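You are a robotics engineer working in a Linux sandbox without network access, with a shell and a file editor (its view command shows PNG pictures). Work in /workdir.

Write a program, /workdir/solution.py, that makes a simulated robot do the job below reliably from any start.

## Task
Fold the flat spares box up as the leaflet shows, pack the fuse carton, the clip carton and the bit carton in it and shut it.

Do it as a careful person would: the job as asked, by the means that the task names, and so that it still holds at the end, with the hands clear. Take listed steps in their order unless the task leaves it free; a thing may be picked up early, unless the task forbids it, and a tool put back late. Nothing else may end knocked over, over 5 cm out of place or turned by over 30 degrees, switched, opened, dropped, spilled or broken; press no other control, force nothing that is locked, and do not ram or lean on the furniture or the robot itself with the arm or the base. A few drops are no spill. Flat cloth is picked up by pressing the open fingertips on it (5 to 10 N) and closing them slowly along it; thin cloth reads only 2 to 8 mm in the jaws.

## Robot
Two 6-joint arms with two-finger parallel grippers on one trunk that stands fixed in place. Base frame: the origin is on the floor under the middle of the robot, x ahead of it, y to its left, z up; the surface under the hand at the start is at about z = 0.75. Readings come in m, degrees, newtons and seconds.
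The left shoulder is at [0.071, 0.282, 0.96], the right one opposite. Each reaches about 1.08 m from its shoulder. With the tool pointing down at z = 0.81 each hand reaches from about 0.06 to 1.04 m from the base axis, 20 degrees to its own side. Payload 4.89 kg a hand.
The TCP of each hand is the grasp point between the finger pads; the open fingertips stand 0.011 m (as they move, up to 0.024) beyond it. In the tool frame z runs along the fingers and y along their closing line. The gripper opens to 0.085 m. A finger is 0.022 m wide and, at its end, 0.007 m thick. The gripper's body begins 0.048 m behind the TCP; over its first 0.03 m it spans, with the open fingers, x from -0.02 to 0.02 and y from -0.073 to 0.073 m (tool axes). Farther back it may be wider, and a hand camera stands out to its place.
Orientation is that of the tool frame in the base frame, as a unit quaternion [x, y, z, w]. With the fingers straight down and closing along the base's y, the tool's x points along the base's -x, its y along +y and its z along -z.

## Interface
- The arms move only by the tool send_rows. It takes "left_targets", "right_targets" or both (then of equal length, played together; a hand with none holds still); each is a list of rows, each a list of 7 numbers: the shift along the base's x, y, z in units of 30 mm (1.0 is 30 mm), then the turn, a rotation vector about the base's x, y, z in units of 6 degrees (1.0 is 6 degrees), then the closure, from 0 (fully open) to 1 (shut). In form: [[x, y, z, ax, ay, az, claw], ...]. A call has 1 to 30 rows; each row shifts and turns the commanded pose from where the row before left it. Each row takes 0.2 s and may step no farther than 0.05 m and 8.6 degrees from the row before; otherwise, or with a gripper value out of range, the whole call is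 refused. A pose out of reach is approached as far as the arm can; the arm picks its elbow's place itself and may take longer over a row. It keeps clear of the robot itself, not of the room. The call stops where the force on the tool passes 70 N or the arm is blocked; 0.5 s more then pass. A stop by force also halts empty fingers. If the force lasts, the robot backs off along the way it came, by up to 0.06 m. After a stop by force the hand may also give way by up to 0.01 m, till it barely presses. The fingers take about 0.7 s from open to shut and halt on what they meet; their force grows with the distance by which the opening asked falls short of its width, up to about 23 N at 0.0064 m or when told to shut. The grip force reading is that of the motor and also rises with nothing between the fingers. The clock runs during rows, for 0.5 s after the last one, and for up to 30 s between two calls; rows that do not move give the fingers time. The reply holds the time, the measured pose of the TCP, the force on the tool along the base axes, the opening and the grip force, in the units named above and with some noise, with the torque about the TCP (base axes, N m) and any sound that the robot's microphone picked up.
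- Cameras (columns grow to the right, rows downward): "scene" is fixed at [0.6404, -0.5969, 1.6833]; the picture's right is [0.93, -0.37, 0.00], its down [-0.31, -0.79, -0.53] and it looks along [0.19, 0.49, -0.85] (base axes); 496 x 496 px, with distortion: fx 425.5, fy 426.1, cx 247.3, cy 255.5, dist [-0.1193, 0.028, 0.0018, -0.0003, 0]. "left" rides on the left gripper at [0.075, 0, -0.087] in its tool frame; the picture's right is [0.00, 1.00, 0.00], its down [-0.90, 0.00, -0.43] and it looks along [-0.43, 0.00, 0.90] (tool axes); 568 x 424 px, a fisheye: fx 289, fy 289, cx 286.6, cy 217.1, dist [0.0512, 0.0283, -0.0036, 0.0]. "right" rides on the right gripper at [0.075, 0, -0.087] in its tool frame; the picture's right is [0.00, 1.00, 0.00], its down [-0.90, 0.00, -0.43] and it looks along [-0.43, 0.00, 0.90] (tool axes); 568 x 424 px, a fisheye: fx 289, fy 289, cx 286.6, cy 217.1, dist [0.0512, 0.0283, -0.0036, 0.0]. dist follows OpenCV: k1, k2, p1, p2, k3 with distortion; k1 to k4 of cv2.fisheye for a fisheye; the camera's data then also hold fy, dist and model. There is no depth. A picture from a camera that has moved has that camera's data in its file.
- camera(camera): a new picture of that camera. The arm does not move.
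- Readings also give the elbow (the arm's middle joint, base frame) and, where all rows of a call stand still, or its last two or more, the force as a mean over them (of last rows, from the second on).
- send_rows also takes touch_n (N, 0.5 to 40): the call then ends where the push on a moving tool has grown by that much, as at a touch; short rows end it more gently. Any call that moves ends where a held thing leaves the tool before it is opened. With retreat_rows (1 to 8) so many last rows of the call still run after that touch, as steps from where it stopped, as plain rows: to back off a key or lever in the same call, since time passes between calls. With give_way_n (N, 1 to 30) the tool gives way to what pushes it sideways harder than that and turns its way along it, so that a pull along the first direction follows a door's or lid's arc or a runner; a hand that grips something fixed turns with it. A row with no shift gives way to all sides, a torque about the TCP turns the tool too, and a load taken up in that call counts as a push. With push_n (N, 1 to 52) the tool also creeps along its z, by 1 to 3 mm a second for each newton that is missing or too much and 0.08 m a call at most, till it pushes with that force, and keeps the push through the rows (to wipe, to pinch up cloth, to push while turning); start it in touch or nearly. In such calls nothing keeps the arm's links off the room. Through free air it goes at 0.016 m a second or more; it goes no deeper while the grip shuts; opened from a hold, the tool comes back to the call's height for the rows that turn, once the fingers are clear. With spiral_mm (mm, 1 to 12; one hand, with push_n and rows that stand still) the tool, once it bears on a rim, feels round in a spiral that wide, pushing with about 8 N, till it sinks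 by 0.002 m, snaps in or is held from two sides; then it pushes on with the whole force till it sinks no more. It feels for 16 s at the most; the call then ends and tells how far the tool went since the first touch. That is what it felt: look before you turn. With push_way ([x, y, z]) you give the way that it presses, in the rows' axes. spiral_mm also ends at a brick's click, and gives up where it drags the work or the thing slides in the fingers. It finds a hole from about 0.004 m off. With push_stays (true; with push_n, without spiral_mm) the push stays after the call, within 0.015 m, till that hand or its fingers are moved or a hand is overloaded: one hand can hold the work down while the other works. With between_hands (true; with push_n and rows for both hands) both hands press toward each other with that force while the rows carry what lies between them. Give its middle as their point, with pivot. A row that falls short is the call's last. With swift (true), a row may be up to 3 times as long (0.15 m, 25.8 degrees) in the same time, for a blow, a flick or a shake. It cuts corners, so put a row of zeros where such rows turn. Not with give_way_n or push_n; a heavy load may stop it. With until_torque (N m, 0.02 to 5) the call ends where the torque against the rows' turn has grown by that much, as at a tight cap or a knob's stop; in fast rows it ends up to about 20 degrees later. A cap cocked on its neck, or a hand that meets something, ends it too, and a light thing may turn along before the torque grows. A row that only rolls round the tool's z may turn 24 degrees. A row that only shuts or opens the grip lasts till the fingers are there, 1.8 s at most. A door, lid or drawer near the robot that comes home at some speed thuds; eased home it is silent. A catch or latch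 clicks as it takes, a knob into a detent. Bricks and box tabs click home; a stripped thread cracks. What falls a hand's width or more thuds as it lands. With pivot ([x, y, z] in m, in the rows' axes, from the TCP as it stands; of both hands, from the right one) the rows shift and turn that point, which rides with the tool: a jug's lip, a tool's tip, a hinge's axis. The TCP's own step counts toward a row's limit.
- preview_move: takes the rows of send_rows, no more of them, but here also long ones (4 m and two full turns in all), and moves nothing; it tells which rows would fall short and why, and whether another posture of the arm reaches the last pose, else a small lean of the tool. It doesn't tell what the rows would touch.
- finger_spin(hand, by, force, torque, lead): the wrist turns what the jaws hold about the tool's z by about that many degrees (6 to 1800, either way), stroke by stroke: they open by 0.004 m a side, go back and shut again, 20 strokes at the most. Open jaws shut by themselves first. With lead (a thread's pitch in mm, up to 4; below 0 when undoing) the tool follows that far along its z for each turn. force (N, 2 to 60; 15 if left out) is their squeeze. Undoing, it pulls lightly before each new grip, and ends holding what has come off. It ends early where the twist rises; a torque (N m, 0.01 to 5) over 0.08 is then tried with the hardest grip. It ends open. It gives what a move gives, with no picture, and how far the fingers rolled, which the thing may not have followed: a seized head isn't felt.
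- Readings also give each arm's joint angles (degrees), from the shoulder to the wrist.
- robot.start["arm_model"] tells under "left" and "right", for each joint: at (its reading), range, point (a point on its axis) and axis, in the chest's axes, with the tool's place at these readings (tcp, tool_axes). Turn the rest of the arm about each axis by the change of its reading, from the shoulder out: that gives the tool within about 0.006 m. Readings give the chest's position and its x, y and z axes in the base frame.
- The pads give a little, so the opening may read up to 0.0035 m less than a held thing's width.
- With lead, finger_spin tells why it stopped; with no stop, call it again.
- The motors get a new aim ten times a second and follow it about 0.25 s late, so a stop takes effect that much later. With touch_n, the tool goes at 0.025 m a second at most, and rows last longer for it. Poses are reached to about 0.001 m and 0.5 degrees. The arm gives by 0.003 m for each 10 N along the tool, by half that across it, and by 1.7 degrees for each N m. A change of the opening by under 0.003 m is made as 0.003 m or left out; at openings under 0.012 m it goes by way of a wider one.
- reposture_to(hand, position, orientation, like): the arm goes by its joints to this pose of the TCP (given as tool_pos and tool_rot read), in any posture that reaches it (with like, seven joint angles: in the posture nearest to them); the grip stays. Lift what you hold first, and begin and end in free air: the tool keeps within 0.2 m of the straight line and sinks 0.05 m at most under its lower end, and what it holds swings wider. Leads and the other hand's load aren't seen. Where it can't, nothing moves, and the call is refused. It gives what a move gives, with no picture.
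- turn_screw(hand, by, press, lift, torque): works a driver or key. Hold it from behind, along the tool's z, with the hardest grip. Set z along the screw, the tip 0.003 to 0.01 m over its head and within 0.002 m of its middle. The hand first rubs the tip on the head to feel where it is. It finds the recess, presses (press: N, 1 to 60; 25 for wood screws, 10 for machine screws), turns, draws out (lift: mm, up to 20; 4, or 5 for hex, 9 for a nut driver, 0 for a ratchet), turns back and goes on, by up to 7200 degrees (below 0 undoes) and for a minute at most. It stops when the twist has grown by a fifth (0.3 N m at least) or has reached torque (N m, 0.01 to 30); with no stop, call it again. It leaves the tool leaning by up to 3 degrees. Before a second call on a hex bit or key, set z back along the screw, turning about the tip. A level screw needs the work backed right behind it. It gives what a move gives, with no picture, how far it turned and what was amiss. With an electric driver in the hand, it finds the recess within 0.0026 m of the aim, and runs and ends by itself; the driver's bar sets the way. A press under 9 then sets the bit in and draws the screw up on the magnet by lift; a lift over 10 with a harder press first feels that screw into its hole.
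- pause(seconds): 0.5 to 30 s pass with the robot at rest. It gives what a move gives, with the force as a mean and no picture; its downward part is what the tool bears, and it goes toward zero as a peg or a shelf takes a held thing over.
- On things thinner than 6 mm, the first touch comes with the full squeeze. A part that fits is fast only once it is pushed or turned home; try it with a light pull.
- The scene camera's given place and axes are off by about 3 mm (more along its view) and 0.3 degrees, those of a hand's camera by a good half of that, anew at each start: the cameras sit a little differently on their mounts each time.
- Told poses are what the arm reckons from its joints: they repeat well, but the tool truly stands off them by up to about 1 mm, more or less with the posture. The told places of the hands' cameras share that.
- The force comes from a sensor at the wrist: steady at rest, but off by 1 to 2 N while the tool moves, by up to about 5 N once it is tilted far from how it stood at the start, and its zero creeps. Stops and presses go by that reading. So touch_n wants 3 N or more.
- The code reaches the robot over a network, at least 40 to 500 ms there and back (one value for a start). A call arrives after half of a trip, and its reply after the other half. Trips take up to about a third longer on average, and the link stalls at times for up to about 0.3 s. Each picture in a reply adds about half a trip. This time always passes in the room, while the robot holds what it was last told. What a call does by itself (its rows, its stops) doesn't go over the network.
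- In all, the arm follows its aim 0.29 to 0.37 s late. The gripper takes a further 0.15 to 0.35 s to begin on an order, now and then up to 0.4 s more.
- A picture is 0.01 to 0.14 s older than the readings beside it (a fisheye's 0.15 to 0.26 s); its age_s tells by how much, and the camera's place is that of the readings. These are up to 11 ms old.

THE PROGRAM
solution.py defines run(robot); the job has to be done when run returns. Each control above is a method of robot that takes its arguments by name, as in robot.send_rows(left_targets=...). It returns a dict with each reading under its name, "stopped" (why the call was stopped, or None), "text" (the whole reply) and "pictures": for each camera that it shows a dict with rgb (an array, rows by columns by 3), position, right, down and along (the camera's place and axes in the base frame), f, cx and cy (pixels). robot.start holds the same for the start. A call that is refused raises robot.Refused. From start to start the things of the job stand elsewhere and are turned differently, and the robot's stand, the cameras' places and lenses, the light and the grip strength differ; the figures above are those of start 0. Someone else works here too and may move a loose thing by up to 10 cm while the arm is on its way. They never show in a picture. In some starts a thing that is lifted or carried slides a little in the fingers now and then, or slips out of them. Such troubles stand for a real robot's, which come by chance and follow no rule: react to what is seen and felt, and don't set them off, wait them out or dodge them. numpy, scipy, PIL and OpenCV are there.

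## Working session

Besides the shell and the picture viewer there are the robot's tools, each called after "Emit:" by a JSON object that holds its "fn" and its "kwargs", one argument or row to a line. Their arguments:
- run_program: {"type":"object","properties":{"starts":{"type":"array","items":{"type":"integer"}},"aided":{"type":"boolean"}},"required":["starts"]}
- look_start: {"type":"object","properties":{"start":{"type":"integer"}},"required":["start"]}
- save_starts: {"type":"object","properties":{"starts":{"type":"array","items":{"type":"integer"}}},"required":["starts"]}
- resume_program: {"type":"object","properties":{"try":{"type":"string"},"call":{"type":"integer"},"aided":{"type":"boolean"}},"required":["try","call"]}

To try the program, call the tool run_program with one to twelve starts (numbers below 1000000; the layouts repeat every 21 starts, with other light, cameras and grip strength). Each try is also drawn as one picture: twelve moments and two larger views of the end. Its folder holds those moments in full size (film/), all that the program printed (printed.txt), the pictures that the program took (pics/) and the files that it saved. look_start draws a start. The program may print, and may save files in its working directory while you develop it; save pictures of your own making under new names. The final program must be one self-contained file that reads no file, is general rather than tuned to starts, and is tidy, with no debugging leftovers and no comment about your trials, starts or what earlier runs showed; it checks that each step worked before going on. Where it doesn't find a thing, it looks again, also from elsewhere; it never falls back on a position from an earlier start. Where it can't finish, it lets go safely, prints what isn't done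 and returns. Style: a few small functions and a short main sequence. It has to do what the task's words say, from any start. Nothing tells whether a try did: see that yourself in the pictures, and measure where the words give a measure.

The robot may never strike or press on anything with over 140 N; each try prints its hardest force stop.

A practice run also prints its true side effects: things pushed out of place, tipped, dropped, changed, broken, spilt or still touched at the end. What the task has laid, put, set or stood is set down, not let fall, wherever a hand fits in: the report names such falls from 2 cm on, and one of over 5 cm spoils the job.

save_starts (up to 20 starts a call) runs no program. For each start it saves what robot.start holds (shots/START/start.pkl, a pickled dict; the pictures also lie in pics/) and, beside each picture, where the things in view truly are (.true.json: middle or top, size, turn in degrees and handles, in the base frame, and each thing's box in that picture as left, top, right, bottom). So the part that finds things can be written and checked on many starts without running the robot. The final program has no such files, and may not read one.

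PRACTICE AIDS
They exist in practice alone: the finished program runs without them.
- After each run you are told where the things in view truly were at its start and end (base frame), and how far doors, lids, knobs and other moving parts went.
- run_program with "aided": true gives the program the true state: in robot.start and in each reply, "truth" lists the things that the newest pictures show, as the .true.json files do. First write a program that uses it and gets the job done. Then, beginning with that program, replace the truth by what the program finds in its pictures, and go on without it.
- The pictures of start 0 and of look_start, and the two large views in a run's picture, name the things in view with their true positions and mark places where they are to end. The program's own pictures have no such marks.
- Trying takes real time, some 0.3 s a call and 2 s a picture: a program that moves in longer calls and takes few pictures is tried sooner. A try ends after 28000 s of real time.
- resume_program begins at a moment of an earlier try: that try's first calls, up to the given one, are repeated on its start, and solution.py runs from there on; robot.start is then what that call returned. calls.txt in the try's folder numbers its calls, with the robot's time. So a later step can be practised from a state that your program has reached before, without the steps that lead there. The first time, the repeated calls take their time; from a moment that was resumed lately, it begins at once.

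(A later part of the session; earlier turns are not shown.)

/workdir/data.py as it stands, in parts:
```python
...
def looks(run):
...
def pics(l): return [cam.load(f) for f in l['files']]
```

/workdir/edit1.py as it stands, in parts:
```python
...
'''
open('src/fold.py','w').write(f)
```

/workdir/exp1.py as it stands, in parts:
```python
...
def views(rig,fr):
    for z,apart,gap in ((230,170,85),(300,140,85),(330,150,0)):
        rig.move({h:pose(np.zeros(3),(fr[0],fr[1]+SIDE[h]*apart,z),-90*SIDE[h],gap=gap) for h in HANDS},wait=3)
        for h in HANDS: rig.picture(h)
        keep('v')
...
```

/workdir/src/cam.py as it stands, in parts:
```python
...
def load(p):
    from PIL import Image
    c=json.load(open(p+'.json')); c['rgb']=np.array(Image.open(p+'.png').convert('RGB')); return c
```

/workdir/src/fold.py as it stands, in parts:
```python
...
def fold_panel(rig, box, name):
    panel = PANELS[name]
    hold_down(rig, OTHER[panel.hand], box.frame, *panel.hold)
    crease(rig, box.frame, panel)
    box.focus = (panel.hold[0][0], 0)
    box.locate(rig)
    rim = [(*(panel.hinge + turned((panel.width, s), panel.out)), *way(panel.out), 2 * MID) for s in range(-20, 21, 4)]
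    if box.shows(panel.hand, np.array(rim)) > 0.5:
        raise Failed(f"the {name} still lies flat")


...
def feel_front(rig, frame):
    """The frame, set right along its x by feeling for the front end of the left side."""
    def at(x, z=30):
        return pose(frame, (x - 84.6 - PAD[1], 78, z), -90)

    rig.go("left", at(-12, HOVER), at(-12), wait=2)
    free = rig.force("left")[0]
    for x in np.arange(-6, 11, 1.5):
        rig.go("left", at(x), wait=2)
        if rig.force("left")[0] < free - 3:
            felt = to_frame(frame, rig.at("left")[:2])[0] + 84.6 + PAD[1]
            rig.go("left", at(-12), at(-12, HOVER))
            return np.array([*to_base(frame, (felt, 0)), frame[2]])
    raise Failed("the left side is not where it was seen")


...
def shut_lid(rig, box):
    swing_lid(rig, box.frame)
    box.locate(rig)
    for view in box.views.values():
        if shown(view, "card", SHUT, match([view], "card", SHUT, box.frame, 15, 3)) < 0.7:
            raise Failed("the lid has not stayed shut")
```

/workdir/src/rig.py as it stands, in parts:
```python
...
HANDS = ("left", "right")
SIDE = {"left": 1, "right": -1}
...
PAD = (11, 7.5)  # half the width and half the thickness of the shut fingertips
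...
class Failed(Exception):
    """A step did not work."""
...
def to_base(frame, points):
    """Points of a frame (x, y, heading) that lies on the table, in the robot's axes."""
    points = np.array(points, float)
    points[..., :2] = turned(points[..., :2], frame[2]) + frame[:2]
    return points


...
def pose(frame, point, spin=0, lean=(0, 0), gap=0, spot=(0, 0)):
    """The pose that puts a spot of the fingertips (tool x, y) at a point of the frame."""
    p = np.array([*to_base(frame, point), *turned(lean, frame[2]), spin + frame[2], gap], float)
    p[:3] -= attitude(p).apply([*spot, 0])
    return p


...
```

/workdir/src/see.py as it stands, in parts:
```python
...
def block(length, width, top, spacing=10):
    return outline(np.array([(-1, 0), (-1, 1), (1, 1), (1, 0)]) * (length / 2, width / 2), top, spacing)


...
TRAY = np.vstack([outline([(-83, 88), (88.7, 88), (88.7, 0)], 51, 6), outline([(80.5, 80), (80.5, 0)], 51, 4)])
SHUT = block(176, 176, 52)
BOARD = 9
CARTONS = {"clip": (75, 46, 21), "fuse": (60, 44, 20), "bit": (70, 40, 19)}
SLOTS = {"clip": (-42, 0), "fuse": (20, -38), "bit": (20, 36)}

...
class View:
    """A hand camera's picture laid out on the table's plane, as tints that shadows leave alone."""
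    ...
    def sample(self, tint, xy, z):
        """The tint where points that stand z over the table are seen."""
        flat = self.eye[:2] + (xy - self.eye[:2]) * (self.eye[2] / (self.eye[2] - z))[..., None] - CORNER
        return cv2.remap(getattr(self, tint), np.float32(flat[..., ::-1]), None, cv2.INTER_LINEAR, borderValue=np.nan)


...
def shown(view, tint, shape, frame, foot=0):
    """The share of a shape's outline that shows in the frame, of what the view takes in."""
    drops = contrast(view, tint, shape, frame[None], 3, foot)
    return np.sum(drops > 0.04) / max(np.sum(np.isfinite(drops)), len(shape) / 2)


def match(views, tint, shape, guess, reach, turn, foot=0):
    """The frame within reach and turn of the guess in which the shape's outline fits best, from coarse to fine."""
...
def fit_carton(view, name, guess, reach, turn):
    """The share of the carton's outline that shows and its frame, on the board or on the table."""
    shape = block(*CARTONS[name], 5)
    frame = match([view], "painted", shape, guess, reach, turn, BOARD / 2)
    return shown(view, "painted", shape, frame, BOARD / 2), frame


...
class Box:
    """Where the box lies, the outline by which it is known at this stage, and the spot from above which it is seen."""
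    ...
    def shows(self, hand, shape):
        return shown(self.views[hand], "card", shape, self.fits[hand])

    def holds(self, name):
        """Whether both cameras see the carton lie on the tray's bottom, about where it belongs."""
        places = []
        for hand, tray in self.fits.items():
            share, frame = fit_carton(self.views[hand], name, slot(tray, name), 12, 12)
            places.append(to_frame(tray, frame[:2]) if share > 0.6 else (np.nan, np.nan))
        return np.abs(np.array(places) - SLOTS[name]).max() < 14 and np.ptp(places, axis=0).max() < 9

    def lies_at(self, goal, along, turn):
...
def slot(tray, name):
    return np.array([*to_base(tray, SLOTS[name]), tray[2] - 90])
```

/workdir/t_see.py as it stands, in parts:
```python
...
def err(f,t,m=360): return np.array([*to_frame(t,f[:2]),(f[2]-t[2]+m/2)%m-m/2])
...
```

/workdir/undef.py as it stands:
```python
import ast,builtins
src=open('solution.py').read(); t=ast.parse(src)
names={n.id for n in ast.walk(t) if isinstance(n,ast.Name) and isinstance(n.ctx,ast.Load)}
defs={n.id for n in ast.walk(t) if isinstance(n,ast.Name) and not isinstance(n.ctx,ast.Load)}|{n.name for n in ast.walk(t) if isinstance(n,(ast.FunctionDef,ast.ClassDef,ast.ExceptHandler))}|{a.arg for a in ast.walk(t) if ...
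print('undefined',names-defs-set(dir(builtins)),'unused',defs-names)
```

```bash
cd /workdir; cat src/main.py src/dbg.py src/dev.py mk.py t_see.py
```

```text
# ---------------------------------------------------------------- the job
STEPS = [
    ("lay the blank out", lay_out),
    ("fold the left side", fold_panel, "left side"),
    ("fold the right side", fold_panel, "right side"),
    ("fold the right ears", fold_ears, "right"),
    ("fold the left ears", fold_ears, "left"),
    ("fold and lock the front wall", fold_front),
    ("turn the tray round", turn_round),
    ("fold the lid's first wing", fold_panel, "first wing"),
    ("fold the lid's flap", fold_panel, "flap"),
    ("fold the lid's second wing", fold_panel, "second wing"),
    ("draw the tray near", draw_near),
    *[(f"pack the {name} carton", pack, name) for name in CARTONS],
    ("shut the lid", shut_lid),
]


def let_go(rig):
    """Set down what is held, loosen the fingers and draw the hands back and up."""
    for hand in HANDS:
        with suppress(Failed, rig.robot.Refused):
            held = rig.gap(hand) - rig.aim[hand][6] > 2
            if held and rig.gap(hand) > 30:
                rig.go(hand, changed(rig.aim[hand], z=0), step=3, touch=4)
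            if held:
                rig.go(hand, changed(rig.at(hand), gap=min(rig.gap(hand) + 10, 85)), wait=4)
            if rig.aim[hand][2] < HOVER:
                back = backed(rig.at(hand), 70)
                rig.go(hand, back, changed(back, z=max(back[2], HOVER)), step=15)


def carry_out(rig, box, name, step, *args):
    """Do a step, looking afresh and trying again where its check fails; tells whether it worked."""
    for attempt in range(4):
        try:
            if attempt and box.frame is not None:
                box.locate(rig)
            step(rig, box, *args)
            return True
        except (Failed, rig.robot.Refused) as trouble:
            print(f"Trying to {name}: {trouble}.")
            let_go(rig)
    return False


def run(robot):
    rig, box = Rig(robot), Box()
    for i, step in enumerate(STEPS):
        if not carry_out(rig, box, *step):
            print("Not done:", "; ".join(name for name, *_ in STEPS[i:]))
            return
    print("The box is folded, packed and shut.")


# ---------------------------------------------------------------- development aids
import json
np.set_printoptions(precision=1,suppress=True,linewidth=200)
EDGE=[500,560,500,550,555,600,605,605,500,600,505,650,550,550,510,655,500,500,605,600]
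STARTS=[(644,-203),(707,-218),(739,-137),(793,-38),(735,-228),(839,-285),(760,-192),(808,-271),(732,-191),(776,-40),(675,-280),(781,-181),(714,-246),(696,-68),(727,-243),(837,-130),(679,-65),(671,-169),(839,-47),(765,-51)]
TRUTH={}; FRESH=set(); NCALL=[0]; RIG=[]; LAST=[None]; KEPT=[]; PICS=[]; NPIC=[0]
AB={'left side':'L','right side':'R','left front ear':'lf','right front ear':'rf','left back ear':'lb','right back ear':'rb','front wall':'F','wall top':'T','inner wall':'I','back wall':'B','lid':'lid','left lid wing':'lw','right lid wing':'rw','lid flap':'fl'}
def _note(r):
    FRESH.clear()
    for t in r.get('truth') or []:
        n=t['name'].replace('flat spares box','').strip() or 'box'
        if n in TRUTH and (n=='box' or 'carton' in n):
            d=np.linalg.norm(np.array(t['centre'])-TRUTH[n]['centre'])
            if d>.012: print(f'   ~{NCALL[0]} {n} {TRUTH[n]["centre"]}{TRUTH[n]["yaw"]:.0f} -> {t["centre"]}{t["yaw"]:.0f}',file=LOG,flush=True)
        TRUTH[n]=t; FRESH.add(n)
LOG=open('long.txt','w')
class Spy:
    def __init__(s,robot): s._r=robot; s.start=robot.start; s.Refused=robot.Refused; _note(robot.start)
    def __getattr__(s,n):
        f=getattr(s._r,n)
        def call(**k):
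            r=f(**k); NCALL[0]+=1; _note(r)
            if n=='camera': PICS.append((NCALL[0],k['camera'],NPIC[0])); NPIC[0]+=1
            else:
                ex=[l for l in r['text'].split('\n') if l and not any(l.startswith(a) for a in ('time_s','left_','right_','chest','left joints allow','right joints allow','stops so far'))]
                if ex: print(f'   !{NCALL[0]}',' | '.join(ex)[:300],file=LOG,flush=True)
                if RIG: RIG[0].reply=r; log(RIG[0],'',LAST[0],file=LOG)
            return r
        return call
def keep(tag):
    KEPT.append(dict(tag=tag,pics=list(PICS),truth=dict(TRUTH),fresh=list(FRESH))); PICS.clear()
    json.dump(KEPT,open('looks.json','w'))
def true_frame():
    b=TRUTH['box']; return np.array([b['centre'][0]*1000,b['centre'][1]*1000,wrap(b['yaw']+90)])
def log(g,tag,fr=None,hands=HANDS,file=None):
    fr=np.zeros(3) if fr is None else fr
    o=f'{NCALL[0]:3d} {tag:7s}'
    for h in hands:
        p=g.at(h); f=g.force(h); f[:2]=turned(f[:2],-fr[2]); o+=f' {h[0]}{to_frame(fr,p[:3])}g{g.gap(h):.0f} f{f}'
    if 'box' in FRESH:
        b=TRUTH['box']; t=true_frame(); o+=' box(%.0f,%.0f,%.0f,h%.0f,t%.0f)'%(*to_frame(fr,t[:2]),b['centre'][2]*1000-751,wrap(t[2]-fr[2]),b['tilt'])
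    o+=' '+' '.join(f"{a}={TRUTH[n]['now']:.0f}" for n,a in AB.items() if n in FRESH and abs(TRUTH[n]['now'])>1.5)
    print(o,file=file or LOG,flush=True)
    if tag in('fail','shut'): print(o)
AIMS={}
_move=Rig.move; _init=Rig.__init__; _pause=Rig.pause
def _keep(g):
    AIMS[NCALL[0]]={h:[float(v) for v in g.aim[h]] for h in HANDS}; json.dump(AIMS,open('aims.json','w'))
def _m(g,*a,**k):
    try: return _move(g,*a,**k)
    finally: _keep(g)
def _p(g,*a,**k):
    _pause(g,*a,**k); _keep(g)
def _i(g,robot):
    _init(g,robot)
    if RESUME: NCALL[0]=RESUME[0]
    if RESUME and RESUME[1]: g.aim={h:np.array(v) for h,v in RESUME[1].items()}
Rig.move=_m; Rig.__init__=_i; Rig.pause=_p


# ---- development hooks (vision drives; truth only logged)
import pickle
def true_carton(name):
    t=TRUTH[name+' carton']; return np.array([t['centre'][0]*1000,t['centre'][1]*1000,t['yaw']])
def _err(f,t,m=180): return np.array([*to_frame(f,t[:2]),(t[2]-f[2]+m/2)%m-m/2])
STEP=['']; STATE={}; SUM=[]
def say(*a): print('   #',*a,file=LOG,flush=True)
_locate=Box.locate
def locate(b,rig):
    try: _locate(b,rig)
    finally: keep(STEP[0]); KEPT[-1]['frame']=b.frame.tolist()
    LAST[0]=b.frame; log(rig,'seen',b.frame,[])
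    if 'box' in FRESH:
        say('err',_err(b.frame,true_frame()),[_err(f,true_frame()) for f in b.fits.values()],[round(float(b.shows(h,b.shape)),2) for h in HANDS]); SUM.append(_err(b.frame,true_frame()))
Box.locate=locate
def _wrap(name,after):
    f=globals()[name]
    def g(*a,**k):
        r=f(*a,**k); after(r,*a); return r
    globals()[name]=g
_wrap('feel_front',lambda r,rig,f: 'box' in TRUTH and print('feel: true-seen %.1f true-felt %.1f'%(_err(f,true_frame())[0],_err(r,true_frame())[0])))
_wrap('hover_over',lambda r,rig,n,c: (keep(n),n+' carton' in TRUTH and say(n,'err',_err(r,true_carton(n)))))
_wrap('table_edge',lambda r,v: (keep('survey'),say('edge',r)))
_wrap('shown',lambda r,v,t,s,*a: (len(s)==11 or s is SHUT) and say('shown',len(s),'%.2f'%r))
_carry=carry_out
def carry_out(rig,box,name,*a):
    i=[s[0] for s in STEPS].index(name); STEP[0]=name; say('STEP',i,name,'call',NCALL[0])
    STATE[NCALL[0]]=dict(i=i,frame=None if box.frame is None else box.frame.tolist(),edge=None if box.edge is None else int(box.edge),focus=list(map(float,box.focus)),shape=[n for n in('BLANK','SPINE','TRAY') if globals()[n] is box.shape][0]); json.dump(STATE,open('state.json','w'))
    return _carry(rig,box,name,*a)
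def run(robot):
    rig,box=Rig(Spy(robot)),Box(); RIG.append(rig); i0=0
    if RESUME and len(RESUME)>2 and RESUME[2]:
        s=RESUME[2]; i0=s['i']; box.frame=s['frame'] and np.array(s['frame']); box.edge=s['edge']; box.focus=s['focus']; box.shape=globals()[s['shape']]; LAST[0]=box.frame
    for i,step in list(enumerate(STEPS))[i0:STOP]:
        if not carry_out(rig,box,*step): print('NOT DONE',step[0]); break
    if SUM: print('seen err mean',np.mean(np.abs(SUM),0),'max',np.abs(SUM).max(0)); log(rig,'shut',box.frame,[])
STOP=99
#!/usr/bin/env python3
"""./mk.py final | ./mk.py [try call]   (dev build; extra.py is appended if it exists)"""
import sys,json,os,py_compile
core=''.join(open(f'src/{p}.py').read() for p in('rig','see','fold','main'))
if sys.argv[1:]==['final']: out=core
else:
    res=None
    if len(sys.argv)>2:
        d=f'runs/{sys.argv[1]}'; A=json.load(open(d+'/aims.json')); n=int(sys.argv[2])
        aims=A[str(max(k for k in map(int,A) if k<=n))]; st=json.load(open(d+'/state.json')).get(str(n))
        res=(n,aims,st); print(st)
    out=core+open('src/dbg.py').read()+f'\nRESUME={res}\n'+open('src/dev.py').read()+(open('extra.py').read() if os.path.exists('extra.py') else '')
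open('solution.py','w').write(out)
py_compile.compile('solution.py',doraise=True)
from data import *
import time
exec(open('src/rig.py').read()+open('src/see.py').read())
np.set_printoptions(precision=1,suppress=True,linewidth=200)
def tframe(l):
    T=l['truth']; b=T['box']; f=np.array([b['centre'][0]*1000,b['centre'][1]*1000,wrap(b['yaw']+90)])
    P=[((0,0),b['centre'])]+[(p,T[n]['pivot']) for n,p in (('left side',(0,86.5)),('right side',(0,-86.5)),('front wall',(-86.6,0)),('back wall',(86.6,0))) if n in l['fresh']]
    if len(P)>2:
        A=np.array([p for p,_ in P],float); B=np.array([q[:2] for _,q in P])*1000
        a=(A-A.mean(0))@[1,1j]; bb=(B-B.mean(0))@[1,1j]; h=np.degrees(np.angle((bb*a.conj()).sum()))
        h=f[2]+np.clip(wrap(h-f[2]),-.5,.5); f=np.array([*(B.mean(0)-turned(A.mean(0),h)),h])
    return f
def tcarton(l,n):
    t=l['truth'][n+' carton']; return np.array([t['centre'][0]*1000,t['centre'][1]*1000,t['yaw']])
def err(f,t,m=360): return np.array([*to_frame(t,f[:2]),(f[2]-t[2]+m/2)%m-m/2])
EDGE=[500,560,500,550,555,600,605,605,500,600,505,650,550,550,510,655,500,500,605,600]
RUNS=[d[5:] for d in sorted(glob.glob('runs/03[389]_*'))]
if __name__=='__main__':
  for r in ['033_start3','033_start5','033_start14']+RUNS[8:]:
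    L=looks(r); o=r[4:]+':'; e0=EDGE[int(r.split('t')[-1])%21]
    for l in L:
        t=tframe(l); V=[View(p) for p in pics(l)]; tag=l['tag']
        if tag=='survey':
            o+=f' edge{table_edge(V)-e0:+d}'
            for n in CARTONS:
                c=spot_carton(V,n,e0); o+=f" {n}{None if c is None else err(c,tcarton(l,n),180).round().astype(int)}"
        elif tag in CARTONS:
            q,c=fit_carton(V[0],tag,tcarton(l,tag)+[6,-5,7],15,20); o+=f' |{tag}{err(c,tcarton(l,tag),180)}{q:.2f}'
        elif tag in('side','ears','tray','turned','wings','pulled','shut') and r[:3]!='033':
            b=Box(); b.shape=SPINE if tag in('side','ears') else SHUT if tag=='shut' else TRAY
            if b.shape is not SPINE: t=t+[0,0,180]
            b.frame=t+[30,-20,8]; b.fit(V,110,35); o+=f' |{tag[:2]}{err(np.mean(list(b.fits.values()),0),t)}'+'%.1f,%.1f'%tuple(b.shows(h,b.shape) for h in HANDS)
    print(o.replace('  ',' ').replace('0.','.'))
```

```bash
cd /workdir; cat data.py; ls runs | tail -20; ls runs/042_start1 runs/042_start1/pics | head -80; python3 -c "
import json
L=json.load(open('runs/042_start1/looks.json'))
for l in L: print(l['tag'],l['pics'],l.get('frame'))
"; cat runs/042_start1/printed.txt
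```

```text
import json,glob,sys,numpy as np
sys.path.insert(0,'src'); import cam
def looks(run):
    fs=sorted(glob.glob(f'runs/{run}/pics/*.png'))
    out=[]
    L=json.load(open(f'runs/{run}/looks.json'))
    for l in L:
        l['files']=[fs[3+i][:-4] for _,c,i in l['pics']]
        for f,(_,c,i) in zip(l['files'],l['pics']): assert f.endswith(c),(f,c)
        l['run']=run; out.append(l)
    return out
def pics(l): return [cam.load(f) for f in l['files']]
034_start15
035_start15
036_start15
037_start19
038_start0
038_start11
038_start15
038_start19
038_start6
038_start9
039_start11
039_start19
039_start4
039_start8
040_start19
041_start19
042_start1
042_start18
042_start20
042_start7
runs/042_start1:
aims.json
calls.txt
film
film.png
long.txt
looks.json
pics
printed.txt
solution.py
state.json

runs/042_start1/pics:
000_left.json
000_left.png
000_right.json
000_right.png
000_scene.json
000_scene.png
002_left.json
002_left.png
003_right.json
003_right.png
006_left.json
006_left.png
007_right.json
007_right.png
019_left.json
019_left.png
020_right.json
020_right.png
033_left.json
033_left.png
034_right.json
034_right.png
047_left.json
047_left.png
048_right.json
048_right.png
072_left.json
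072_left.png
073_right.json
073_right.png
095_left.json
095_left.png
096_right.json
096_right.png
126_left.json
126_left.png
127_right.json
127_right.png
139_left.json
139_left.png
140_right.json
140_right.png
150_left.json
150_left.png
151_right.json
151_right.png
160_left.json
160_left.png
161_right.json
161_right.png
170_left.json
170_left.png
171_right.json
171_right.png
181_left.json
181_left.png
182_right.json
182_right.png
185_left.json
185_left.png
186_right.json
186_right.png
189_left.json
189_left.png
199_left.json
199_left.png
200_right.json
survey [[2, 'left', 0], [3, 'right', 1]] None
lay the blank out [[5, 'left', 2], [6, 'right', 3]] [705.7588305354507, -217.57432167367813, 81.6645]
lay the blank out [[15, 'left', 4], [16, 'right', 5]] [577.1217770387253, -77.77053146497434, 1.022]
fold the left side [[24, 'left', 6], [25, 'right', 7]] [578.925761783823, -78.69668245100534, 1.4874999999999998]
fold the right side [[33, 'left', 8], [34, 'right', 9]] [579.9795972328094, -77.67967078352778, 1.0594999999999999]
fold the right ears [[52, 'left', 10], [53, 'right', 11]] [582.0209708637292, -78.08867523385622, 2.138]
fold the left ears [[71, 'left', 12], [72, 'right', 13]] [583.6385847521204, -78.23136912353135, 2.2135]
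fold and lock the front wall [[97, 'left', 14], [98, 'right', 15]] [584.0813140436203, -77.46502430592727, 183.2585]
turn the tray round [[108, 'left', 16], [109, 'right', 17]] [775.1001568607928, -78.50503528007285, 0.333]
fold the lid's first wing [[117, 'left', 18], [118, 'right', 19]] [777.664200747579, -77.57440019231674, 0.086]
fold the lid's flap [[126, 'left', 20], [127, 'right', 21]] [778.1074061852055, -79.02890835832605, -0.16749999999999998]
fold the lid's second wing [[135, 'left', 22], [136, 'right', 23]] [778.3619936404066, -78.98412303915828, 0.136]
draw the tray near [[145, 'left', 24], [146, 'right', 25]] [677.9951286656392, -74.05513924213676, -9.692]
clip [[148, 'left', 26], [149, 'right', 27], [152, 'left', 28]] None
pack the clip carton [[161, 'left', 29], [162, 'right', 30]] [677.8994238781838, -74.07148653507629, -9.6725]
fuse [[164, 'left', 31], [165, 'right', 32], [168, 'left', 33]] None
pack the fuse carton [[177, 'left', 34], [178, 'right', 35]] [678.0376923348838, -74.14547183472006, -9.6965]
bit [[180, 'left', 36], [181, 'right', 37], [184, 'left', 38]] None
pack the bit carton [[193, 'left', 39], [194, 'right', 40]] [677.7927190566936, -74.01720530339631, -9.7725]
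shut the lid [[212, 'left', 41], [213, 'right', 42]] None
feel: true-seen 2.3 true-felt 4.4
seen err mean [0.9 0.9 0.2] max [2.1 1.6 0.5]
213 shut    box(1,-1,0,h-180,t0) L=90 R=90 lf=90 rf=90 lb=91 rb=91 T=82 I=97 lid=93 lw=97 rw=95 fl=87
```

```bash
cd /workdir; cat > t_shut.py <<'E'
from t_see import *
for r in ['042_start1','042_start7','042_start18','042_start20']:
    L=looks(r)
    for l in (L[-2],L[-1]):
        V=[View(p) for p in pics(l)][-2:]
        fr=np.array(L[-2]['frame'])
        o=r+' '+l['tag'][:8]
        for h,v in zip(HANDS,V):
            rough=match(V,'card',TRAY,fr,110,35); f=match([v],'card',TRAY,rough,9,1.5)
            far=TRAY[(TRAY[:,3]*SIDE[h]<-.9)&(TRAY[:,0]>0)]
            near=TRAY[(TRAY[:,3]*SIDE[h]>.9)&(TRAY[:,0]>0)]
            front=TRAY[(TRAY[:,2]>.9)&(TRAY[:,0]>85)]
            inner=TRAY[(TRAY[:,2]>.9)&(TRAY[:,0]<85)]
            o+=f' | {h} {err(f,fr)} all {shown(v,"card",TRAY,f):.2f} far {shown(v,"card",far,f):.2f} near {shown(v,"card",near,f):.2f} front {shown(v,"card",front,f):.2f} inner {shown(v,"card",inner,f):.2f} cart'+str([round(float(fit_carton(v,n,slot(f,n),12,12)[0]),2) for n in CARTONS])
        print(o)
E
python3 t_shut.py
```

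```text
042_start1 pack the | left [0.4 0.6 0. ] all 1.00 far 1.00 near 1.00 front 1.00 inner 1.00 cart[1.0, 0.82, 0.82] | right [-0.5 -0.5  0. ] all 0.97 far 1.00 near 1.00 front 1.00 inner 0.90 cart[1.0, 0.85, 0.91]
042_start1 shut the | left [ 1.4  0.7 -0.8] all 1.00 far 1.00 near 1.00 front 1.00 inner 1.00 cart[0.78, 0.65, 0.41] | right [ 0.3 -0.1 -0.5] all 1.00 far 1.00 near 1.00 front 1.00 inner 1.00 cart[0.78, 0.68, 0.73]
042_start7 pack the | left [-2.4  2.1 -0.3] all 1.00 far 1.00 near 1.00 front 1.00 inner 1.00 cart[1.0, 0.95, 0.93] | right [ 2.5 -2.6  0.2] all 0.97 far 0.73 near 1.00 front 1.00 inner 1.00 cart[1.0, 0.85, 0.93]
042_start7 shut the | left [-3.1  1.9 -0.9] all 1.00 far 1.00 near 1.00 front 1.00 inner 1.00 cart[0.76, 0.68, 0.64] | right [ 1.7 -3.3 -0.8] all 1.00 far 1.00 near 1.00 front 1.00 inner 1.00 cart[0.78, 0.65, 0.73]
042_start18 pack the | left [-1.7  1.  -0.2] all 0.94 far 0.47 near 1.00 front 1.00 inner 1.00 cart[1.0, 0.93, 0.91] | right [ 1.6 -1.   0.1] all 0.97 far 0.87 near 1.00 front 1.00 inner 0.97 cart[1.0, 0.82, 0.91]
042_start18 shut the | left [-1.4  0.9 -0.4] all 0.96 far 0.87 near 1.00 front 0.97 inner 1.00 cart[0.76, 0.62, 0.43] | right [ 1.9 -1.4 -0.3] all 0.99 far 1.00 near 1.00 front 1.00 inner 1.00 cart[0.8, 0.65, 0.73]
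042_start20 pack the | left [0.5 1.4 0.1] all 1.00 far 1.00 near 1.00 front 1.00 inner 1.00 cart[1.0, 0.82, 0.82] | right [-0.5 -1.3  0.1] all 0.91 far 0.53 near 1.00 front 1.00 inner 0.93 cart[1.0, 0.85, 0.91]
042_start20 shut the | left [ 3.1  1.7 -0.6] all 1.00 far 1.00 near 1.00 front 1.00 inner 1.00 cart[0.76, 0.7, 0.61] | right [ 1.6 -2.1 -0.6] all 1.00 far 1.00 near 1.00 front 1.00 inner 1.00 cart[0.78, 0.65, 0.7]
```

```bash
cd /workdir; python3 -c "
from data import *
from PIL import Image
ims=[]
for r in ['042_start1','042_start18']:
    L=looks(r); l=L[-1]
    ims.append(np.hstack([np.array(Image.open(f+'.png').convert('RGB')) for f in l['files']]))
Image.fromarray(np.vstack(ims)).save('v/shut.png')
"
```

```text
(no output)
```

View /workdir/v/shut.png

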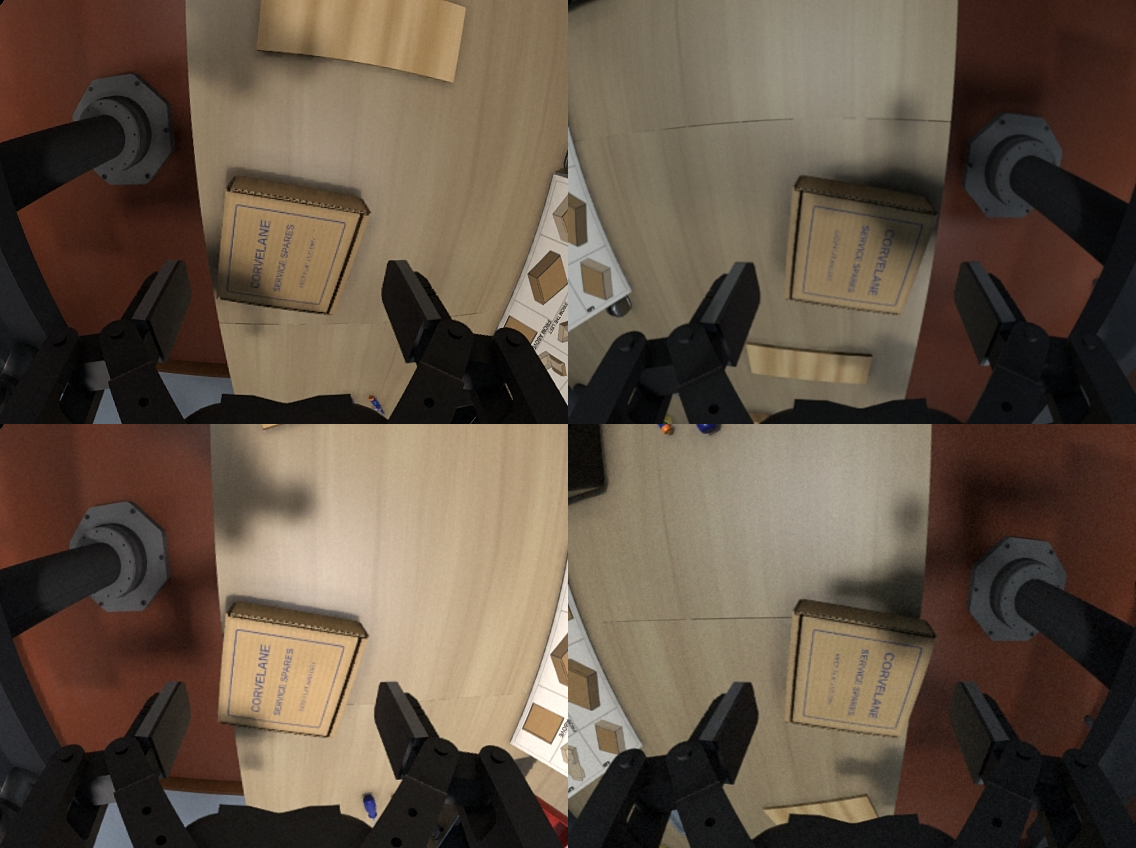

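```bash
cd /workdir; ls v | head -100; sed -n 140,160p runs/039_start4/calls.txt | cut -c1-220; grep -n -E "^ *(14[0-9]|15[0-9]) |~1[45]|!1[45]" runs/039_start4/long.txt | cut -c1-200
```

```text
a.png
b.png
lay.png
m.png
m0.png
m1.png
m2.png
mont.png
shut.png
templ.npy
140 378.1 s send_rows
141 378.3 s camera
142 378.5 s camera
143 380.4 s send_rows
144 382.6 s send_rows
145 382.8 s camera
146 384.3 s send_rows
147 386.3 s send_rows
148 388.4 s send_rows
149 390.8 s send_rows
150 392.8 s send_rows
151 395.0 s send_rows
152 396.8 s send_rows
153 398.2 s send_rows
154 400.6 s send_rows
155 400.8 s camera
156 401.1 s camera
157 405.8 s send_rows
158 408.3 s send_rows
159 410.7 s send_rows
160 411.9 s send_rows
140:140         l[-29.9 167.5 233.2]g0 f[ 0.3 -0.2 -0.1] r[  29.3 -167.1  229.4]g0 f[ 0.1 -0.1 -0.1] box(0,0,0,h-180,t0) L=90 R=90 lf=90 rf=90 lb=90 rb=90 F=90 T=81 I=98
141:142 packed  box(679,-75,0,h170,t0) L=90 R=90 lf=90 rf=90 lb=90 rb=90 F=90 T=81 I=98
142:143         l[-30.  167.8 229.5]g0 f[-0.2 -0.5 -0.3] r[  -2.2 -331.1  230.7]g0 f[-0.5 -0.2  0. ] box(0,0,0,h-180,t0) L=90 R=90 rf=90 lb=90 rb=90 F=90 T=81 I=98 rw=97
143:144         l[-62.7 309.4 105.5]g58 f[ 0.  -0.7  0.3] r[  -1.9 -330.3  230.3]g0 f[ 0.   0.3 -0.3] box(0,0,0,h-180,t0) L=90 R=90 rf=90 rb=90 F=90 T=81 I=98 rw=97
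144:146         l[-62.1 310.2  42.1]g58 f[-0.7  0.2  0.2] r[  -1.9 -330.6  230.3]g0 f[-0.6 -0.4  0.2] box(0,0,0,h-180,t0) L=90 R=90 rf=90 rb=90 F=90 T=81 I=98 rw=97
145:147         l[-62.5 310.1  11.5]g58 f[ 0.2 -0.2  0.1] r[  -2.  -330.6  230.3]g0 f[-0.4  0.2 -0.1] box(0,0,0,h-180,t0) L=90 R=90 rf=90 rb=90 F=90 T=81 I=98 rw=97
146:148         l[-62.7 309.9  16. ]g40 f[ 0.  -0.1 -0.3] r[  -1.9 -330.6  230.3]g0 f[-0.6  0.1  0.1] box(0,0,0,h-180,t0) L=90 R=90 rf=90 rb=90 F=90 T=81 I=98 rw=97
147:   ~149 bit carton [0.671, 0.241, 0.768]85 -> [0.687, 0.145, 0.759]75
148:   !149 stopped in row 8 (left hand): the held thing left the tool; the commanded pose is now the measured one
149:149         l[-15.8 154.4  68.2]g32 f[-0.4 -0.3  0.3] r[  -1.9 -331.3  230.4]g0 f[-0.1 -0.  -0.3] box(0,0,0,h-180,t0) R=90 lf=90 rf=90 lb=90 rb=90 F=90 T=81 I=98 rw=97
150:150         l[20.1 35.9 30.7]g32 f[ 0.3 -0.4  0.2] r[  -2.  -329.9  229.7]g0 f[-0.1 -0.3 -0.2] box(0,0,0,h-180,t0) L=90 R=90 lf=90 rf=90 lb=90 rb=90 F=90 T=81 I=98
151:   !151 stopped in row 1 (left hand): the force on the tool changed by as much as was asked; the commanded pose now lies on the row's line, as far along as the tool got
152:151         l[20.2 36.4  2.5]g32 f[0.1 0.  1.2] r[  -1.8 -329.8  229.7]g0 f[ 0.2 -0.7 -0.5] box(0,0,0,h-180,t0) L=90 R=90 lf=90 rf=90 lb=90 rb=90 F=90 T=81 I=98
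153:152         l[20.  36.3  0.6]g50 f[0.2 0.1 0.2] r[  -1.8 -329.8  229.6]g0 f[ 0.  -0.7 -0.6] box(0,0,0,h-180,t0) L=90 R=90 lf=90 rf=90 lb=90 rb=90 F=90 T=81 I=98
154:153         l[ 20.2  36.3 110. ]g50 f[ 0.1 -0.1 -0.6] r[  -1.8 -329.7  229.6]g0 f[-0.6 -0.2 -0.5] box(0,0,0,h-180,t0) L=90 R=90 lf=90 rf=90 lb=90 rb=90 F=90 T=81 I=98 rw=97
155:154         l[-29.3 167.  232.6]g0 f[ 0.2 -0.6 -0.2] r[  29.7 -166.9  230.5]g0 f[-0.2  0.2  0.2] box(0,0,0,h-180,t0) L=90 R=90 lf=90 rf=90 lb=90 rb=90 F=90 T=81 I=98
156:156 packed  box(679,-75,0,h170,t0) L=90 R=90 lf=90 rf=90 lb=90 rb=90 F=90 T=81 I=98
157:157         l[-29.7 167.1 229.9]g0 f[ 0.  -0.2  0. ] r[ 68.6 -87.3  63.8]g25 f[-0.3 -0.9  0.5] box(0,0,0,h-180,t0) L=90 R=90 lf=90 rf=90 lb=90 rb=90 F=90 T=81 I=98
158:158         l[-29.7 167.2 229.9]g0 f[-0.2 -0.1  0. ] r[ 51.3 -87.9  25.8]g25 f[-0.5 -0.7  0.4] box(0,0,0,h-180,t0) L=90 R=90 lf=90 rf=90 lb=90 rb=90 F=90 T=81 I=98 lw=96
159:159         l[-29.7 167.2 229.9]g0 f[ 0.1  0.2 -0.3] r[ 50.5 -87.1  25.6]g3 f[-0.7 -1.   0.4] box(0,-1,1,h-180,t0) L=90 R=90 lf=90 rf=90 lb=90 rb=90 F=90 T=81 I=98 lw=96
```

```bash
cd /workdir; cp -r src old/src_042; python3 - <<'E'
import re
s=open('src/see.py').read()
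s=s.replace('SHUT = block(176, 176, 52)\n','')
s=s.replace('''CARTONS = {"clip": (75, 46, 21), "fuse": (60, 44, 20), "bit": (70, 40, 19)}
SLOTS = {"clip": (-42, 0), "fuse": (20, -38), "bit": (20, 36)}''','''CARTONS = {"fuse": (60, 44, 20), "clip": (75, 46, 21), "bit": (70, 40, 19)}
SLOTS = {"fuse": (20, -38), "clip": (-42, 0), "bit": (20, 36)}''')
s=s.replace('np.ptp(places, axis=0).max() < 9\n','''np.ptp(places, axis=0).max() < 13

    def is_shut(self, hand):
        """Whether the lid hides the cartons and lies so low that the far rim shows beside it."""
        spots = np.vstack([block(20, 20, 0, 4)[:, :2] + place for place in SLOTS.values()])
        paint = self.views[hand].sample("painted", to_base(self.fits[hand], spots)[None], np.array(22))
        far_rim = TRAY[(TRAY[:, 3] * SIDE[hand] < -0.9) & (TRAY[:, 0] > 0)]
        return np.mean(paint > 0.2) < 0.25 and self.shows(hand, far_rim) > 0.5
''')
open('src/see.py','w').write(s)
s=open('src/fold.py').read()
s=s.replace('np.array(rim)) > 0.5','np.array(rim)) > 0.7')
s=s.replace('''    def at(x, z=30):
        return pose(frame, (x - 84.6 - PAD[1], 78, z), -90)
''','''    end = -95  # where the fingers' middle stands when they touch

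    def at(x, z=30):
        return pose(frame, (end + x, 78, z), -90)
''').replace('np.arange(-6, 11, 1.5)','np.arange(-7.5, 9, 1.5)').replace('[0] + 84.6 + PAD[1]','[0] - end')
s=s[:s.index('    for view in box.views.values():\n        if shown(view, "card", SHUT')]+'''    if not all(map(box.is_shut, HANDS)):
        raise Failed("the lid has not stayed shut")
'''
open('src/fold.py','w').write(s)
s=open('src/dev.py').read()
s=s.replace('(len(s)==11 or s is SHUT)','len(s) in (11,15)')
open('src/dev.py','w').write(s)
E
cat > t_shut.py <<'E'
from t_see import *
for r in sys.argv[1:]:
    L=looks(r)
    for l in (L[-2],L[-1]):
        V=[View(p) for p in pics(l)][-2:]
        b=Box(); b.views=dict(zip(HANDS,V)); rough=match(V,'card',TRAY,np.array(L[-2]['frame']),110,35); b.fits={h:match([v],'card',TRAY,rough,9,1.5) for h,v in b.views.items()}
        spots = np.vstack([block(20, 20, 0, 4)[:, :2] + place for place in SLOTS.values()])
        print(r,l['tag'][:8],[(b.is_shut(h),np.percentile(b.views[h].sample("painted", to_base(b.fits[h], spots)[None], np.array(22)),[10,25,50,75,90])*10) for h in HANDS])
E
python3 t_shut.py 042_start1 042_start7 042_start18 042_start20; ./mk.py final; python3 undef.py
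```

```text
042_start1 pack the [(np.False_, array([ 3.1,  3.3,  6.2,  8.4, 11.4])), (np.False_, array([ 3.4,  3.6,  5.3,  9.1, 12. ]))]
042_start1 shut the [(np.True_, array([-1.8, -1.7, -1.6, -1.2,  1.7])), (np.True_, array([-1.6, -1.6, -1.4, -0.1,  1. ]))]
042_start7 pack the [(np.False_, array([ 3. ,  3.2,  4.6,  7.1, 10.9])), (np.False_, array([ 3.3,  3.5,  4.3, 11.5, 12. ]))]
042_start7 shut the [(np.True_, array([-1.8, -1.7, -1.6, -1.3,  0.9])), (np.True_, array([-1.6, -1.5, -1.3, -0.4,  1.3]))]
042_start18 pack the [(np.False_, array([ 3. ,  3.2,  6.5,  9.2, 11.6])), (np.False_, array([ 3.4,  3.6,  5.7,  9.2, 11.9]))]
042_start18 shut the [(np.True_, array([-1.7, -1.6, -1.6, -1. ,  1.7])), (np.True_, array([-1.6, -1.5, -1.2, -0.8,  1. ]))]
042_start20 pack the [(np.False_, array([ 3.3,  3.5,  5.1,  9.7, 10.9])), (np.False_, array([ 3.1,  3.5,  4.3,  8.5, 12. ]))]
042_start20 shut the [(np.True_, array([-1.8, -1.7, -1.7, -1.2,  1.3])), (np.True_, array([-1.7, -1.5, -1.4, -0.6,  0.6]))]
undefined set() unused {'run', '_', 'holds', 'move', 'pause', 'shows', 'lies_at', 'sample', '__init__', 'go', 'force', 'locate', 'is_shut'}
```

```bash
cd /workdir; ls extra.py 2>/dev/null; ./mk.py
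```

```text
(no output)
```

Emit:
{"fn": "run_program", "kwargs": {
  "starts": [4,10,13,16,17,24,30,36,21,26,27,35],
  "aided": true
}}

```text
start 4: the program ran to its end; ended at 542 s after 213 calls; force stops 0; side effects: none; picture: runs/043_start4/film.png
truly, at the start (base frame, m): flat spares box middle [0.735, -0.228, 0.751], turned -8.0 degrees; fuse carton middle [0.833, 0.216, 0.769], turned 77.0 degrees; flat spares box inside top [0.735, -0.226, 0.753], turned -8.0 degrees; clip carton middle [0.752, 0.228, 0.769], turned 81.0 degrees; bit carton middle [0.671, 0.241, 0.768], turned 85.0 degrees; flat spares box left side middle [0.625, -0.213, 0.751], turned to 0.0 degrees (shut 90.0, open 0.0); flat spares box left back ear middle [0.64, -0.103, 0.751], turned to 0.0 degrees (shut 90.0, open 0.0); flat spares box left front ear middle [0.61, -0.325, 0.751], turned to -0.0 degrees (shut 90.0, open 0.0); flat spares box back wall middle [0.75, -0.118, 0.751], turned to -0.0 degrees (shut 90.0, open 0.0); flat spares box front wall middle [0.72, -0.338, 0.751], turned to -0.0 degrees (shut 90.0, open 0.0); flat spares box wall top middle [0.716, -0.366, 0.751], turned to -0.0 degrees (shut 90.0, open 0.0); flat spares box right side middle [0.845, -0.243, 0.751], turned to 0.0 degrees (shut 90.0, open 0.0); flat spares box inner wall middle [0.712, -0.393, 0.751], turned to -0.0 degrees (shut 90.0, open 0.0); flat spares box right back ear middle [0.86, -0.133, 0.751], turned to 0.0 degrees (shut 90.0, open 0.0); flat spares box right front ear middle [0.83, -0.355, 0.751], turned to -0.0 degrees (shut 90.0, open 0.0); spares board middle [0.752, 0.228, 0.754], turned 81.0 degrees
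truly, at the end (base frame, m): flat spares box left lid wing middle [0.663, -0.153, 0.781], turned to 95.7 degrees (shut 90.0, open 0.0); flat spares box right lid wing middle [0.692, 0.005, 0.781], turned to 95.9 degrees (shut 90.0, open 0.0); flat spares box left side middle [0.666, -0.16, 0.776], turned to 90.0 degrees (shut 90.0, open 0.0); flat spares box right side middle [0.697, 0.01, 0.776], turned to 89.9 degrees (shut 90.0, open 0.0); flat spares box lid middle [0.674, -0.074, 0.8], turned to 92.7 degrees (shut 90.0, open 0.0); flat spares box wall top middle [0.764, -0.09, 0.801], turned to 81.9 degrees (shut 90.0, open 0.0); flat spares box left back ear middle [0.589, -0.118, 0.776], turned to 89.4 degrees (shut 90.0, open 0.0); flat spares box inner wall middle [0.76, -0.089, 0.777], turned to 97.2 degrees (shut 90.0, open 0.0); flat spares box front wall middle [0.767, -0.091, 0.776], turned to 89.5 degrees (shut 90.0, open 0.0); flat spares box back wall middle [0.595, -0.059, 0.776], turned to 87.5 degrees (shut 90.0, open 0.0); spares board middle [0.752, 0.228, 0.754], turned 81.0 degrees
truly, parts that move: flat spares box left side turns from 90 (shut) to 0 (open) degrees: 0 at the start, 0 to 158.1 on the way, 90 at the end; flat spares box left back ear turns from 90 (shut) to 0 (open) degrees: 0 at the start, -69.6 to 154.7 on the way, 89.4 at the end; flat spares box left front ear turns from 90 (shut) to 0 (open) degrees: -0 at the start, -69.7 to 149.9 on the way, 89.6 at the end; flat spares box back wall turns from 90 (shut) to 0 (open) degrees: -0 at the start, -0.4 to 90.5 on the way, 87.5 at the end; flat spares box front wall turns from 90 (shut) to 0 (open) degrees: -0 at the start, -1.3 to 90.5 on the way, 89.5 at the end; flat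 spares box wall top turns from 90 (shut) to 0 (open) degrees: -0 at the start, -0.1 to 97.6 on the way, 81.9 at the end; flat spares box right side turns from 90 (shut) to 0 (open) degrees: 0 at the start, 0 to 157.8 on the way, 89.9 at the end; flat spares box inner wall turns from 90 (shut) to 0 (open) degrees: -0 at the start, -0 to 109.6 on the way, 97.2 at the end
feel: true-seen -2.2 true-felt 1.6
seen err mean [1.4 0.6 0.2] max [3.5 2.6 0.6]
213 shut    box(-1,-0,0,h-180,t0) L=90 R=90 lf=90 rf=90 lb=89 rb=89 T=82 lid=93 lw=96 rw=96 fl=87

start 10: the program ran to its end; ended at 341 s after 145 calls; force stops 0; side effects: none; picture: runs/043_start10/film.png
truly, at the start (base frame, m): flat spares box middle [0.675, -0.28, 0.751], turned 9.0 degrees; fuse carton middle [0.647, 0.212, 0.769], turned -123.0 degrees; flat spares box inside top [0.675, -0.278, 0.753], turned 9.0 degrees; clip carton middle [0.719, 0.172, 0.769], turned -119.0 degrees; bit carton middle [0.791, 0.133, 0.768], turned -115.0 degrees; spares board middle [0.719, 0.172, 0.754], turned -119.0 degrees; flat spares box front wall middle [0.692, -0.39, 0.751], turned to -0.0 degrees (shut 90.0, open 0.0); flat spares box wall top middle [0.696, -0.417, 0.751], turned to -0.0 degrees (shut 90.0, open 0.0); flat spares box right side middle [0.785, -0.263, 0.751], turned to 0.0 degrees (shut 90.0, open 0.0); flat spares box left side middle [0.565, -0.296, 0.751], turned to 0.0 degrees (shut 90.0, open 0.0); flat spares box lid flap middle [0.627, 0.035, 0.751], turned to 0.0 degrees (shut 90.0, open 0.0); flat spares box inner wall middle [0.7, -0.444, 0.751], turned to -0.0 degrees (shut 90.0, open 0.0); flat spares box right front ear middle [0.802, -0.374, 0.751],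 turned to -0.0 degrees (shut 90.0, open 0.0); flat spares box left front ear middle [0.582, -0.408, 0.751], turned to -0.0 degrees (shut 90.0, open 0.0); flat spares box back wall middle [0.658, -0.17, 0.751], turned to -0.0 degrees (shut 90.0, open 0.0); flat spares box right back ear middle [0.768, -0.153, 0.751], turned to 0.0 degrees (shut 90.0, open 0.0)
truly, at the end (base frame, m): flat spares box middle [0.542, -0.087, 0.751], turned -90.0 degrees; fuse carton middle [0.647, 0.212, 0.769], turned -123.0 degrees; flat spares box inside top [0.543, -0.087, 0.753], turned -90.0 degrees; clip carton middle [0.719, 0.172, 0.769], turned -119.0 degrees; bit carton middle [0.791, 0.133, 0.768], turned -115.0 degrees; flat spares box left front ear middle [0.455, -0.022, 0.782], turned to 83.6 degrees (shut 90.0, open 0.0); flat spares box right back ear middle [0.624, -0.146, 0.776], turned to 91.1 degrees (shut 90.0, open 0.0); flat spares box right side middle [0.541, -0.174, 0.776], turned to 90.1 degrees (shut 90.0, open 0.0); flat spares box left side middle [0.542, 0.006, 0.775], turned to 75.6 degrees (shut 90.0, open 0.0); flat spares box front wall middle [0.43, -0.086, 0.751], turned to -1.1 degrees (shut 90.0, open 0.0); flat spares box back wall middle [0.653, -0.088, 0.752], turned to 0.1 degrees (shut 90.0, open 0.0); flat spares box wall top middle [0.402, -0.086, 0.751], turned to -0.0 degrees (shut 90.0, open 0.0); flat spares box left back ear middle [0.626, -0.022, 0.782], turned to 88.3 degrees (shut 90.0, open 0.0); flat spares box right front ear middle [0.456, -0.144, 0.776], turned to 85.4 degrees (shut 90.0, open 0.0); flat spares box inner wall middle [0.375, -0.086, 0.75], turned to 0.0 degrees (shut 90.0, open 0.0); flat spares box right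 lid wing middle [0.762, -0.189, 0.752], turned to 0.1 degrees (shut 90.0, open 0.0)
truly, parts that move: flat spares box front wall turns from 90 (shut) to 0 (open) degrees: -0 at the start, -1.3 to -0 on the way, -1.1 at the end; flat spares box wall top turns from 90 (shut) to 0 (open) degrees: -0 at the start, -0 to -0 on the way, -0 at the end; flat spares box right side turns from 90 (shut) to 0 (open) degrees: 0 at the start, 0 to 157.2 on the way, 90.1 at the end; flat spares box left side turns from 90 (shut) to 0 (open) degrees: 0 at the start, 0 to 158.8 on the way, 75.6 at the end; flat spares box lid flap turns from 90 (shut) to 0 (open) degrees: 0 at the start, 0 to 0 on the way, 0 at the end; flat spares box inner wall turns from 90 (shut) to 0 (open) degrees: -0 at the start, -0 to -0 on the way, 0 at the end; flat spares box right front ear turns from 90 (shut) to 0 (open) degrees: -0 at the start, -66.5 to 150 on the way, 85.4 at the end; flat spares box left front ear turns from 90 (shut) to 0 (open) degrees: -0 at the start, -71.9 to 145.8 on the way, 83.6 at the end
Trying to fold and lock the front wall: the left side is not where it was seen.
Trying to fold and lock the front wall: the left side is not where it was seen.
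Trying to fold and lock the front wall: the left side is not where it was seen.
Trying to fold and lock the front wall: the left side is not where it was seen.
NOT DONE fold and lock the front wall
seen err mean [1.  2.4 0.2] max [2.  2.9 0.4]
145 shut    box(1,2,0,h0,t0) L=76 R=90 lf=84 rf=85 lb=88 rb=91

start 13: the program ran to its end; ended at 583 s after 231 calls; force stops 0; side effects: none; picture: runs/043_start13/film.png
truly, at the start (base frame, m): flat spares box middle [0.696, -0.068, 0.751], turned -19.0 degrees; fuse carton middle [0.837, 0.339, 0.769], turned 94.0 degrees; flat spares box inside top [0.697, -0.066, 0.753], turned -19.0 degrees; clip carton middle [0.756, 0.328, 0.769], turned 98.0 degrees; bit carton middle [0.675, 0.317, 0.768], turned 102.0 degrees; spares board middle [0.756, 0.328, 0.754], turned 98.0 degrees; flat spares box left front ear middle [0.554, -0.137, 0.751], turned to -0.0 degrees (shut 90.0, open 0.0); flat spares box left lid wing middle [0.673, 0.174, 0.751], turned to 0.0 degrees (shut 90.0, open 0.0); flat spares box wall top middle [0.65, -0.199, 0.751], turned to -0.0 degrees (shut 90.0, open 0.0); flat spares box inner wall middle [0.641, -0.225, 0.751], turned to -0.0 degrees (shut 90.0, open 0.0); flat spares box front wall middle [0.659, -0.173, 0.751], turned to -0.0 degrees (shut 90.0, open 0.0); flat spares box left side middle [0.591, -0.031, 0.751], turned to 0.0 degrees (shut 90.0, open 0.0); flat spares box lid flap middle [0.801, 0.233, 0.751], turned to 0.0 degrees (shut 90.0, open 0.0); flat spares box lid middle [0.768, 0.137, 0.751], turned to 0.0 degrees (shut 90.0, open 0.0); flat spares box left back ear middle [0.628, 0.073, 0.751], turned to 0.0 degrees (shut 90.0, open 0.0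); flat spares box right front ear middle [0.764, -0.211, 0.751], turned to -0.0 degrees (shut 90.0, open 0.0)
truly, at the end (base frame, m): flat spares box right lid wing middle [0.69, 0.005, 0.782], turned to 96.1 degrees (shut 90.0, open 0.0); flat spares box left lid wing middle [0.662, -0.152, 0.782], turned to 97.5 degrees (shut 90.0, open 0.0); flat spares box right side middle [0.695, 0.011, 0.776], turned to 90.1 degrees (shut 90.0, open 0.0); flat spares box left side middle [0.664, -0.159, 0.776], turned to 89.9 degrees (shut 90.0, open 0.0); flat spares box lid middle [0.673, -0.073, 0.801], turned to 92.5 degrees (shut 90.0, open 0.0); flat spares box wall top middle [0.762, -0.089, 0.801], turned to 81.5 degrees (shut 90.0, open 0.0); flat spares box lid flap middle [0.754, -0.087, 0.78], turned to 87.1 degrees (shut 90.0, open 0.0); flat spares box inner wall middle [0.758, -0.088, 0.777], turned to 97.5 degrees (shut 90.0, open 0.0); flat spares box back wall middle [0.593, -0.059, 0.776], turned to 87.4 degrees (shut 90.0, open 0.0); flat spares box front wall middle [0.765, -0.089, 0.776], turned to 89.5 degrees (shut 90.0, open 0.0); big cross-head screwdriver middle [0.845, -0.425, 0.76], turned -72.0 degrees; spares board middle [0.756, 0.328, 0.754], turned 98.0 degrees; mains tester screwdriver middle [0.914, -0.419, 0.756], turned -61.0 degrees; tester flag label middle [0.905, -0.445, 0.754], turned to 4.0 degrees (shut 0.0, open 170.0); toolbox latch middle [0.991, -0.439, 0.81], turned to 160.0 degrees (shut 0.0, open 160.0)
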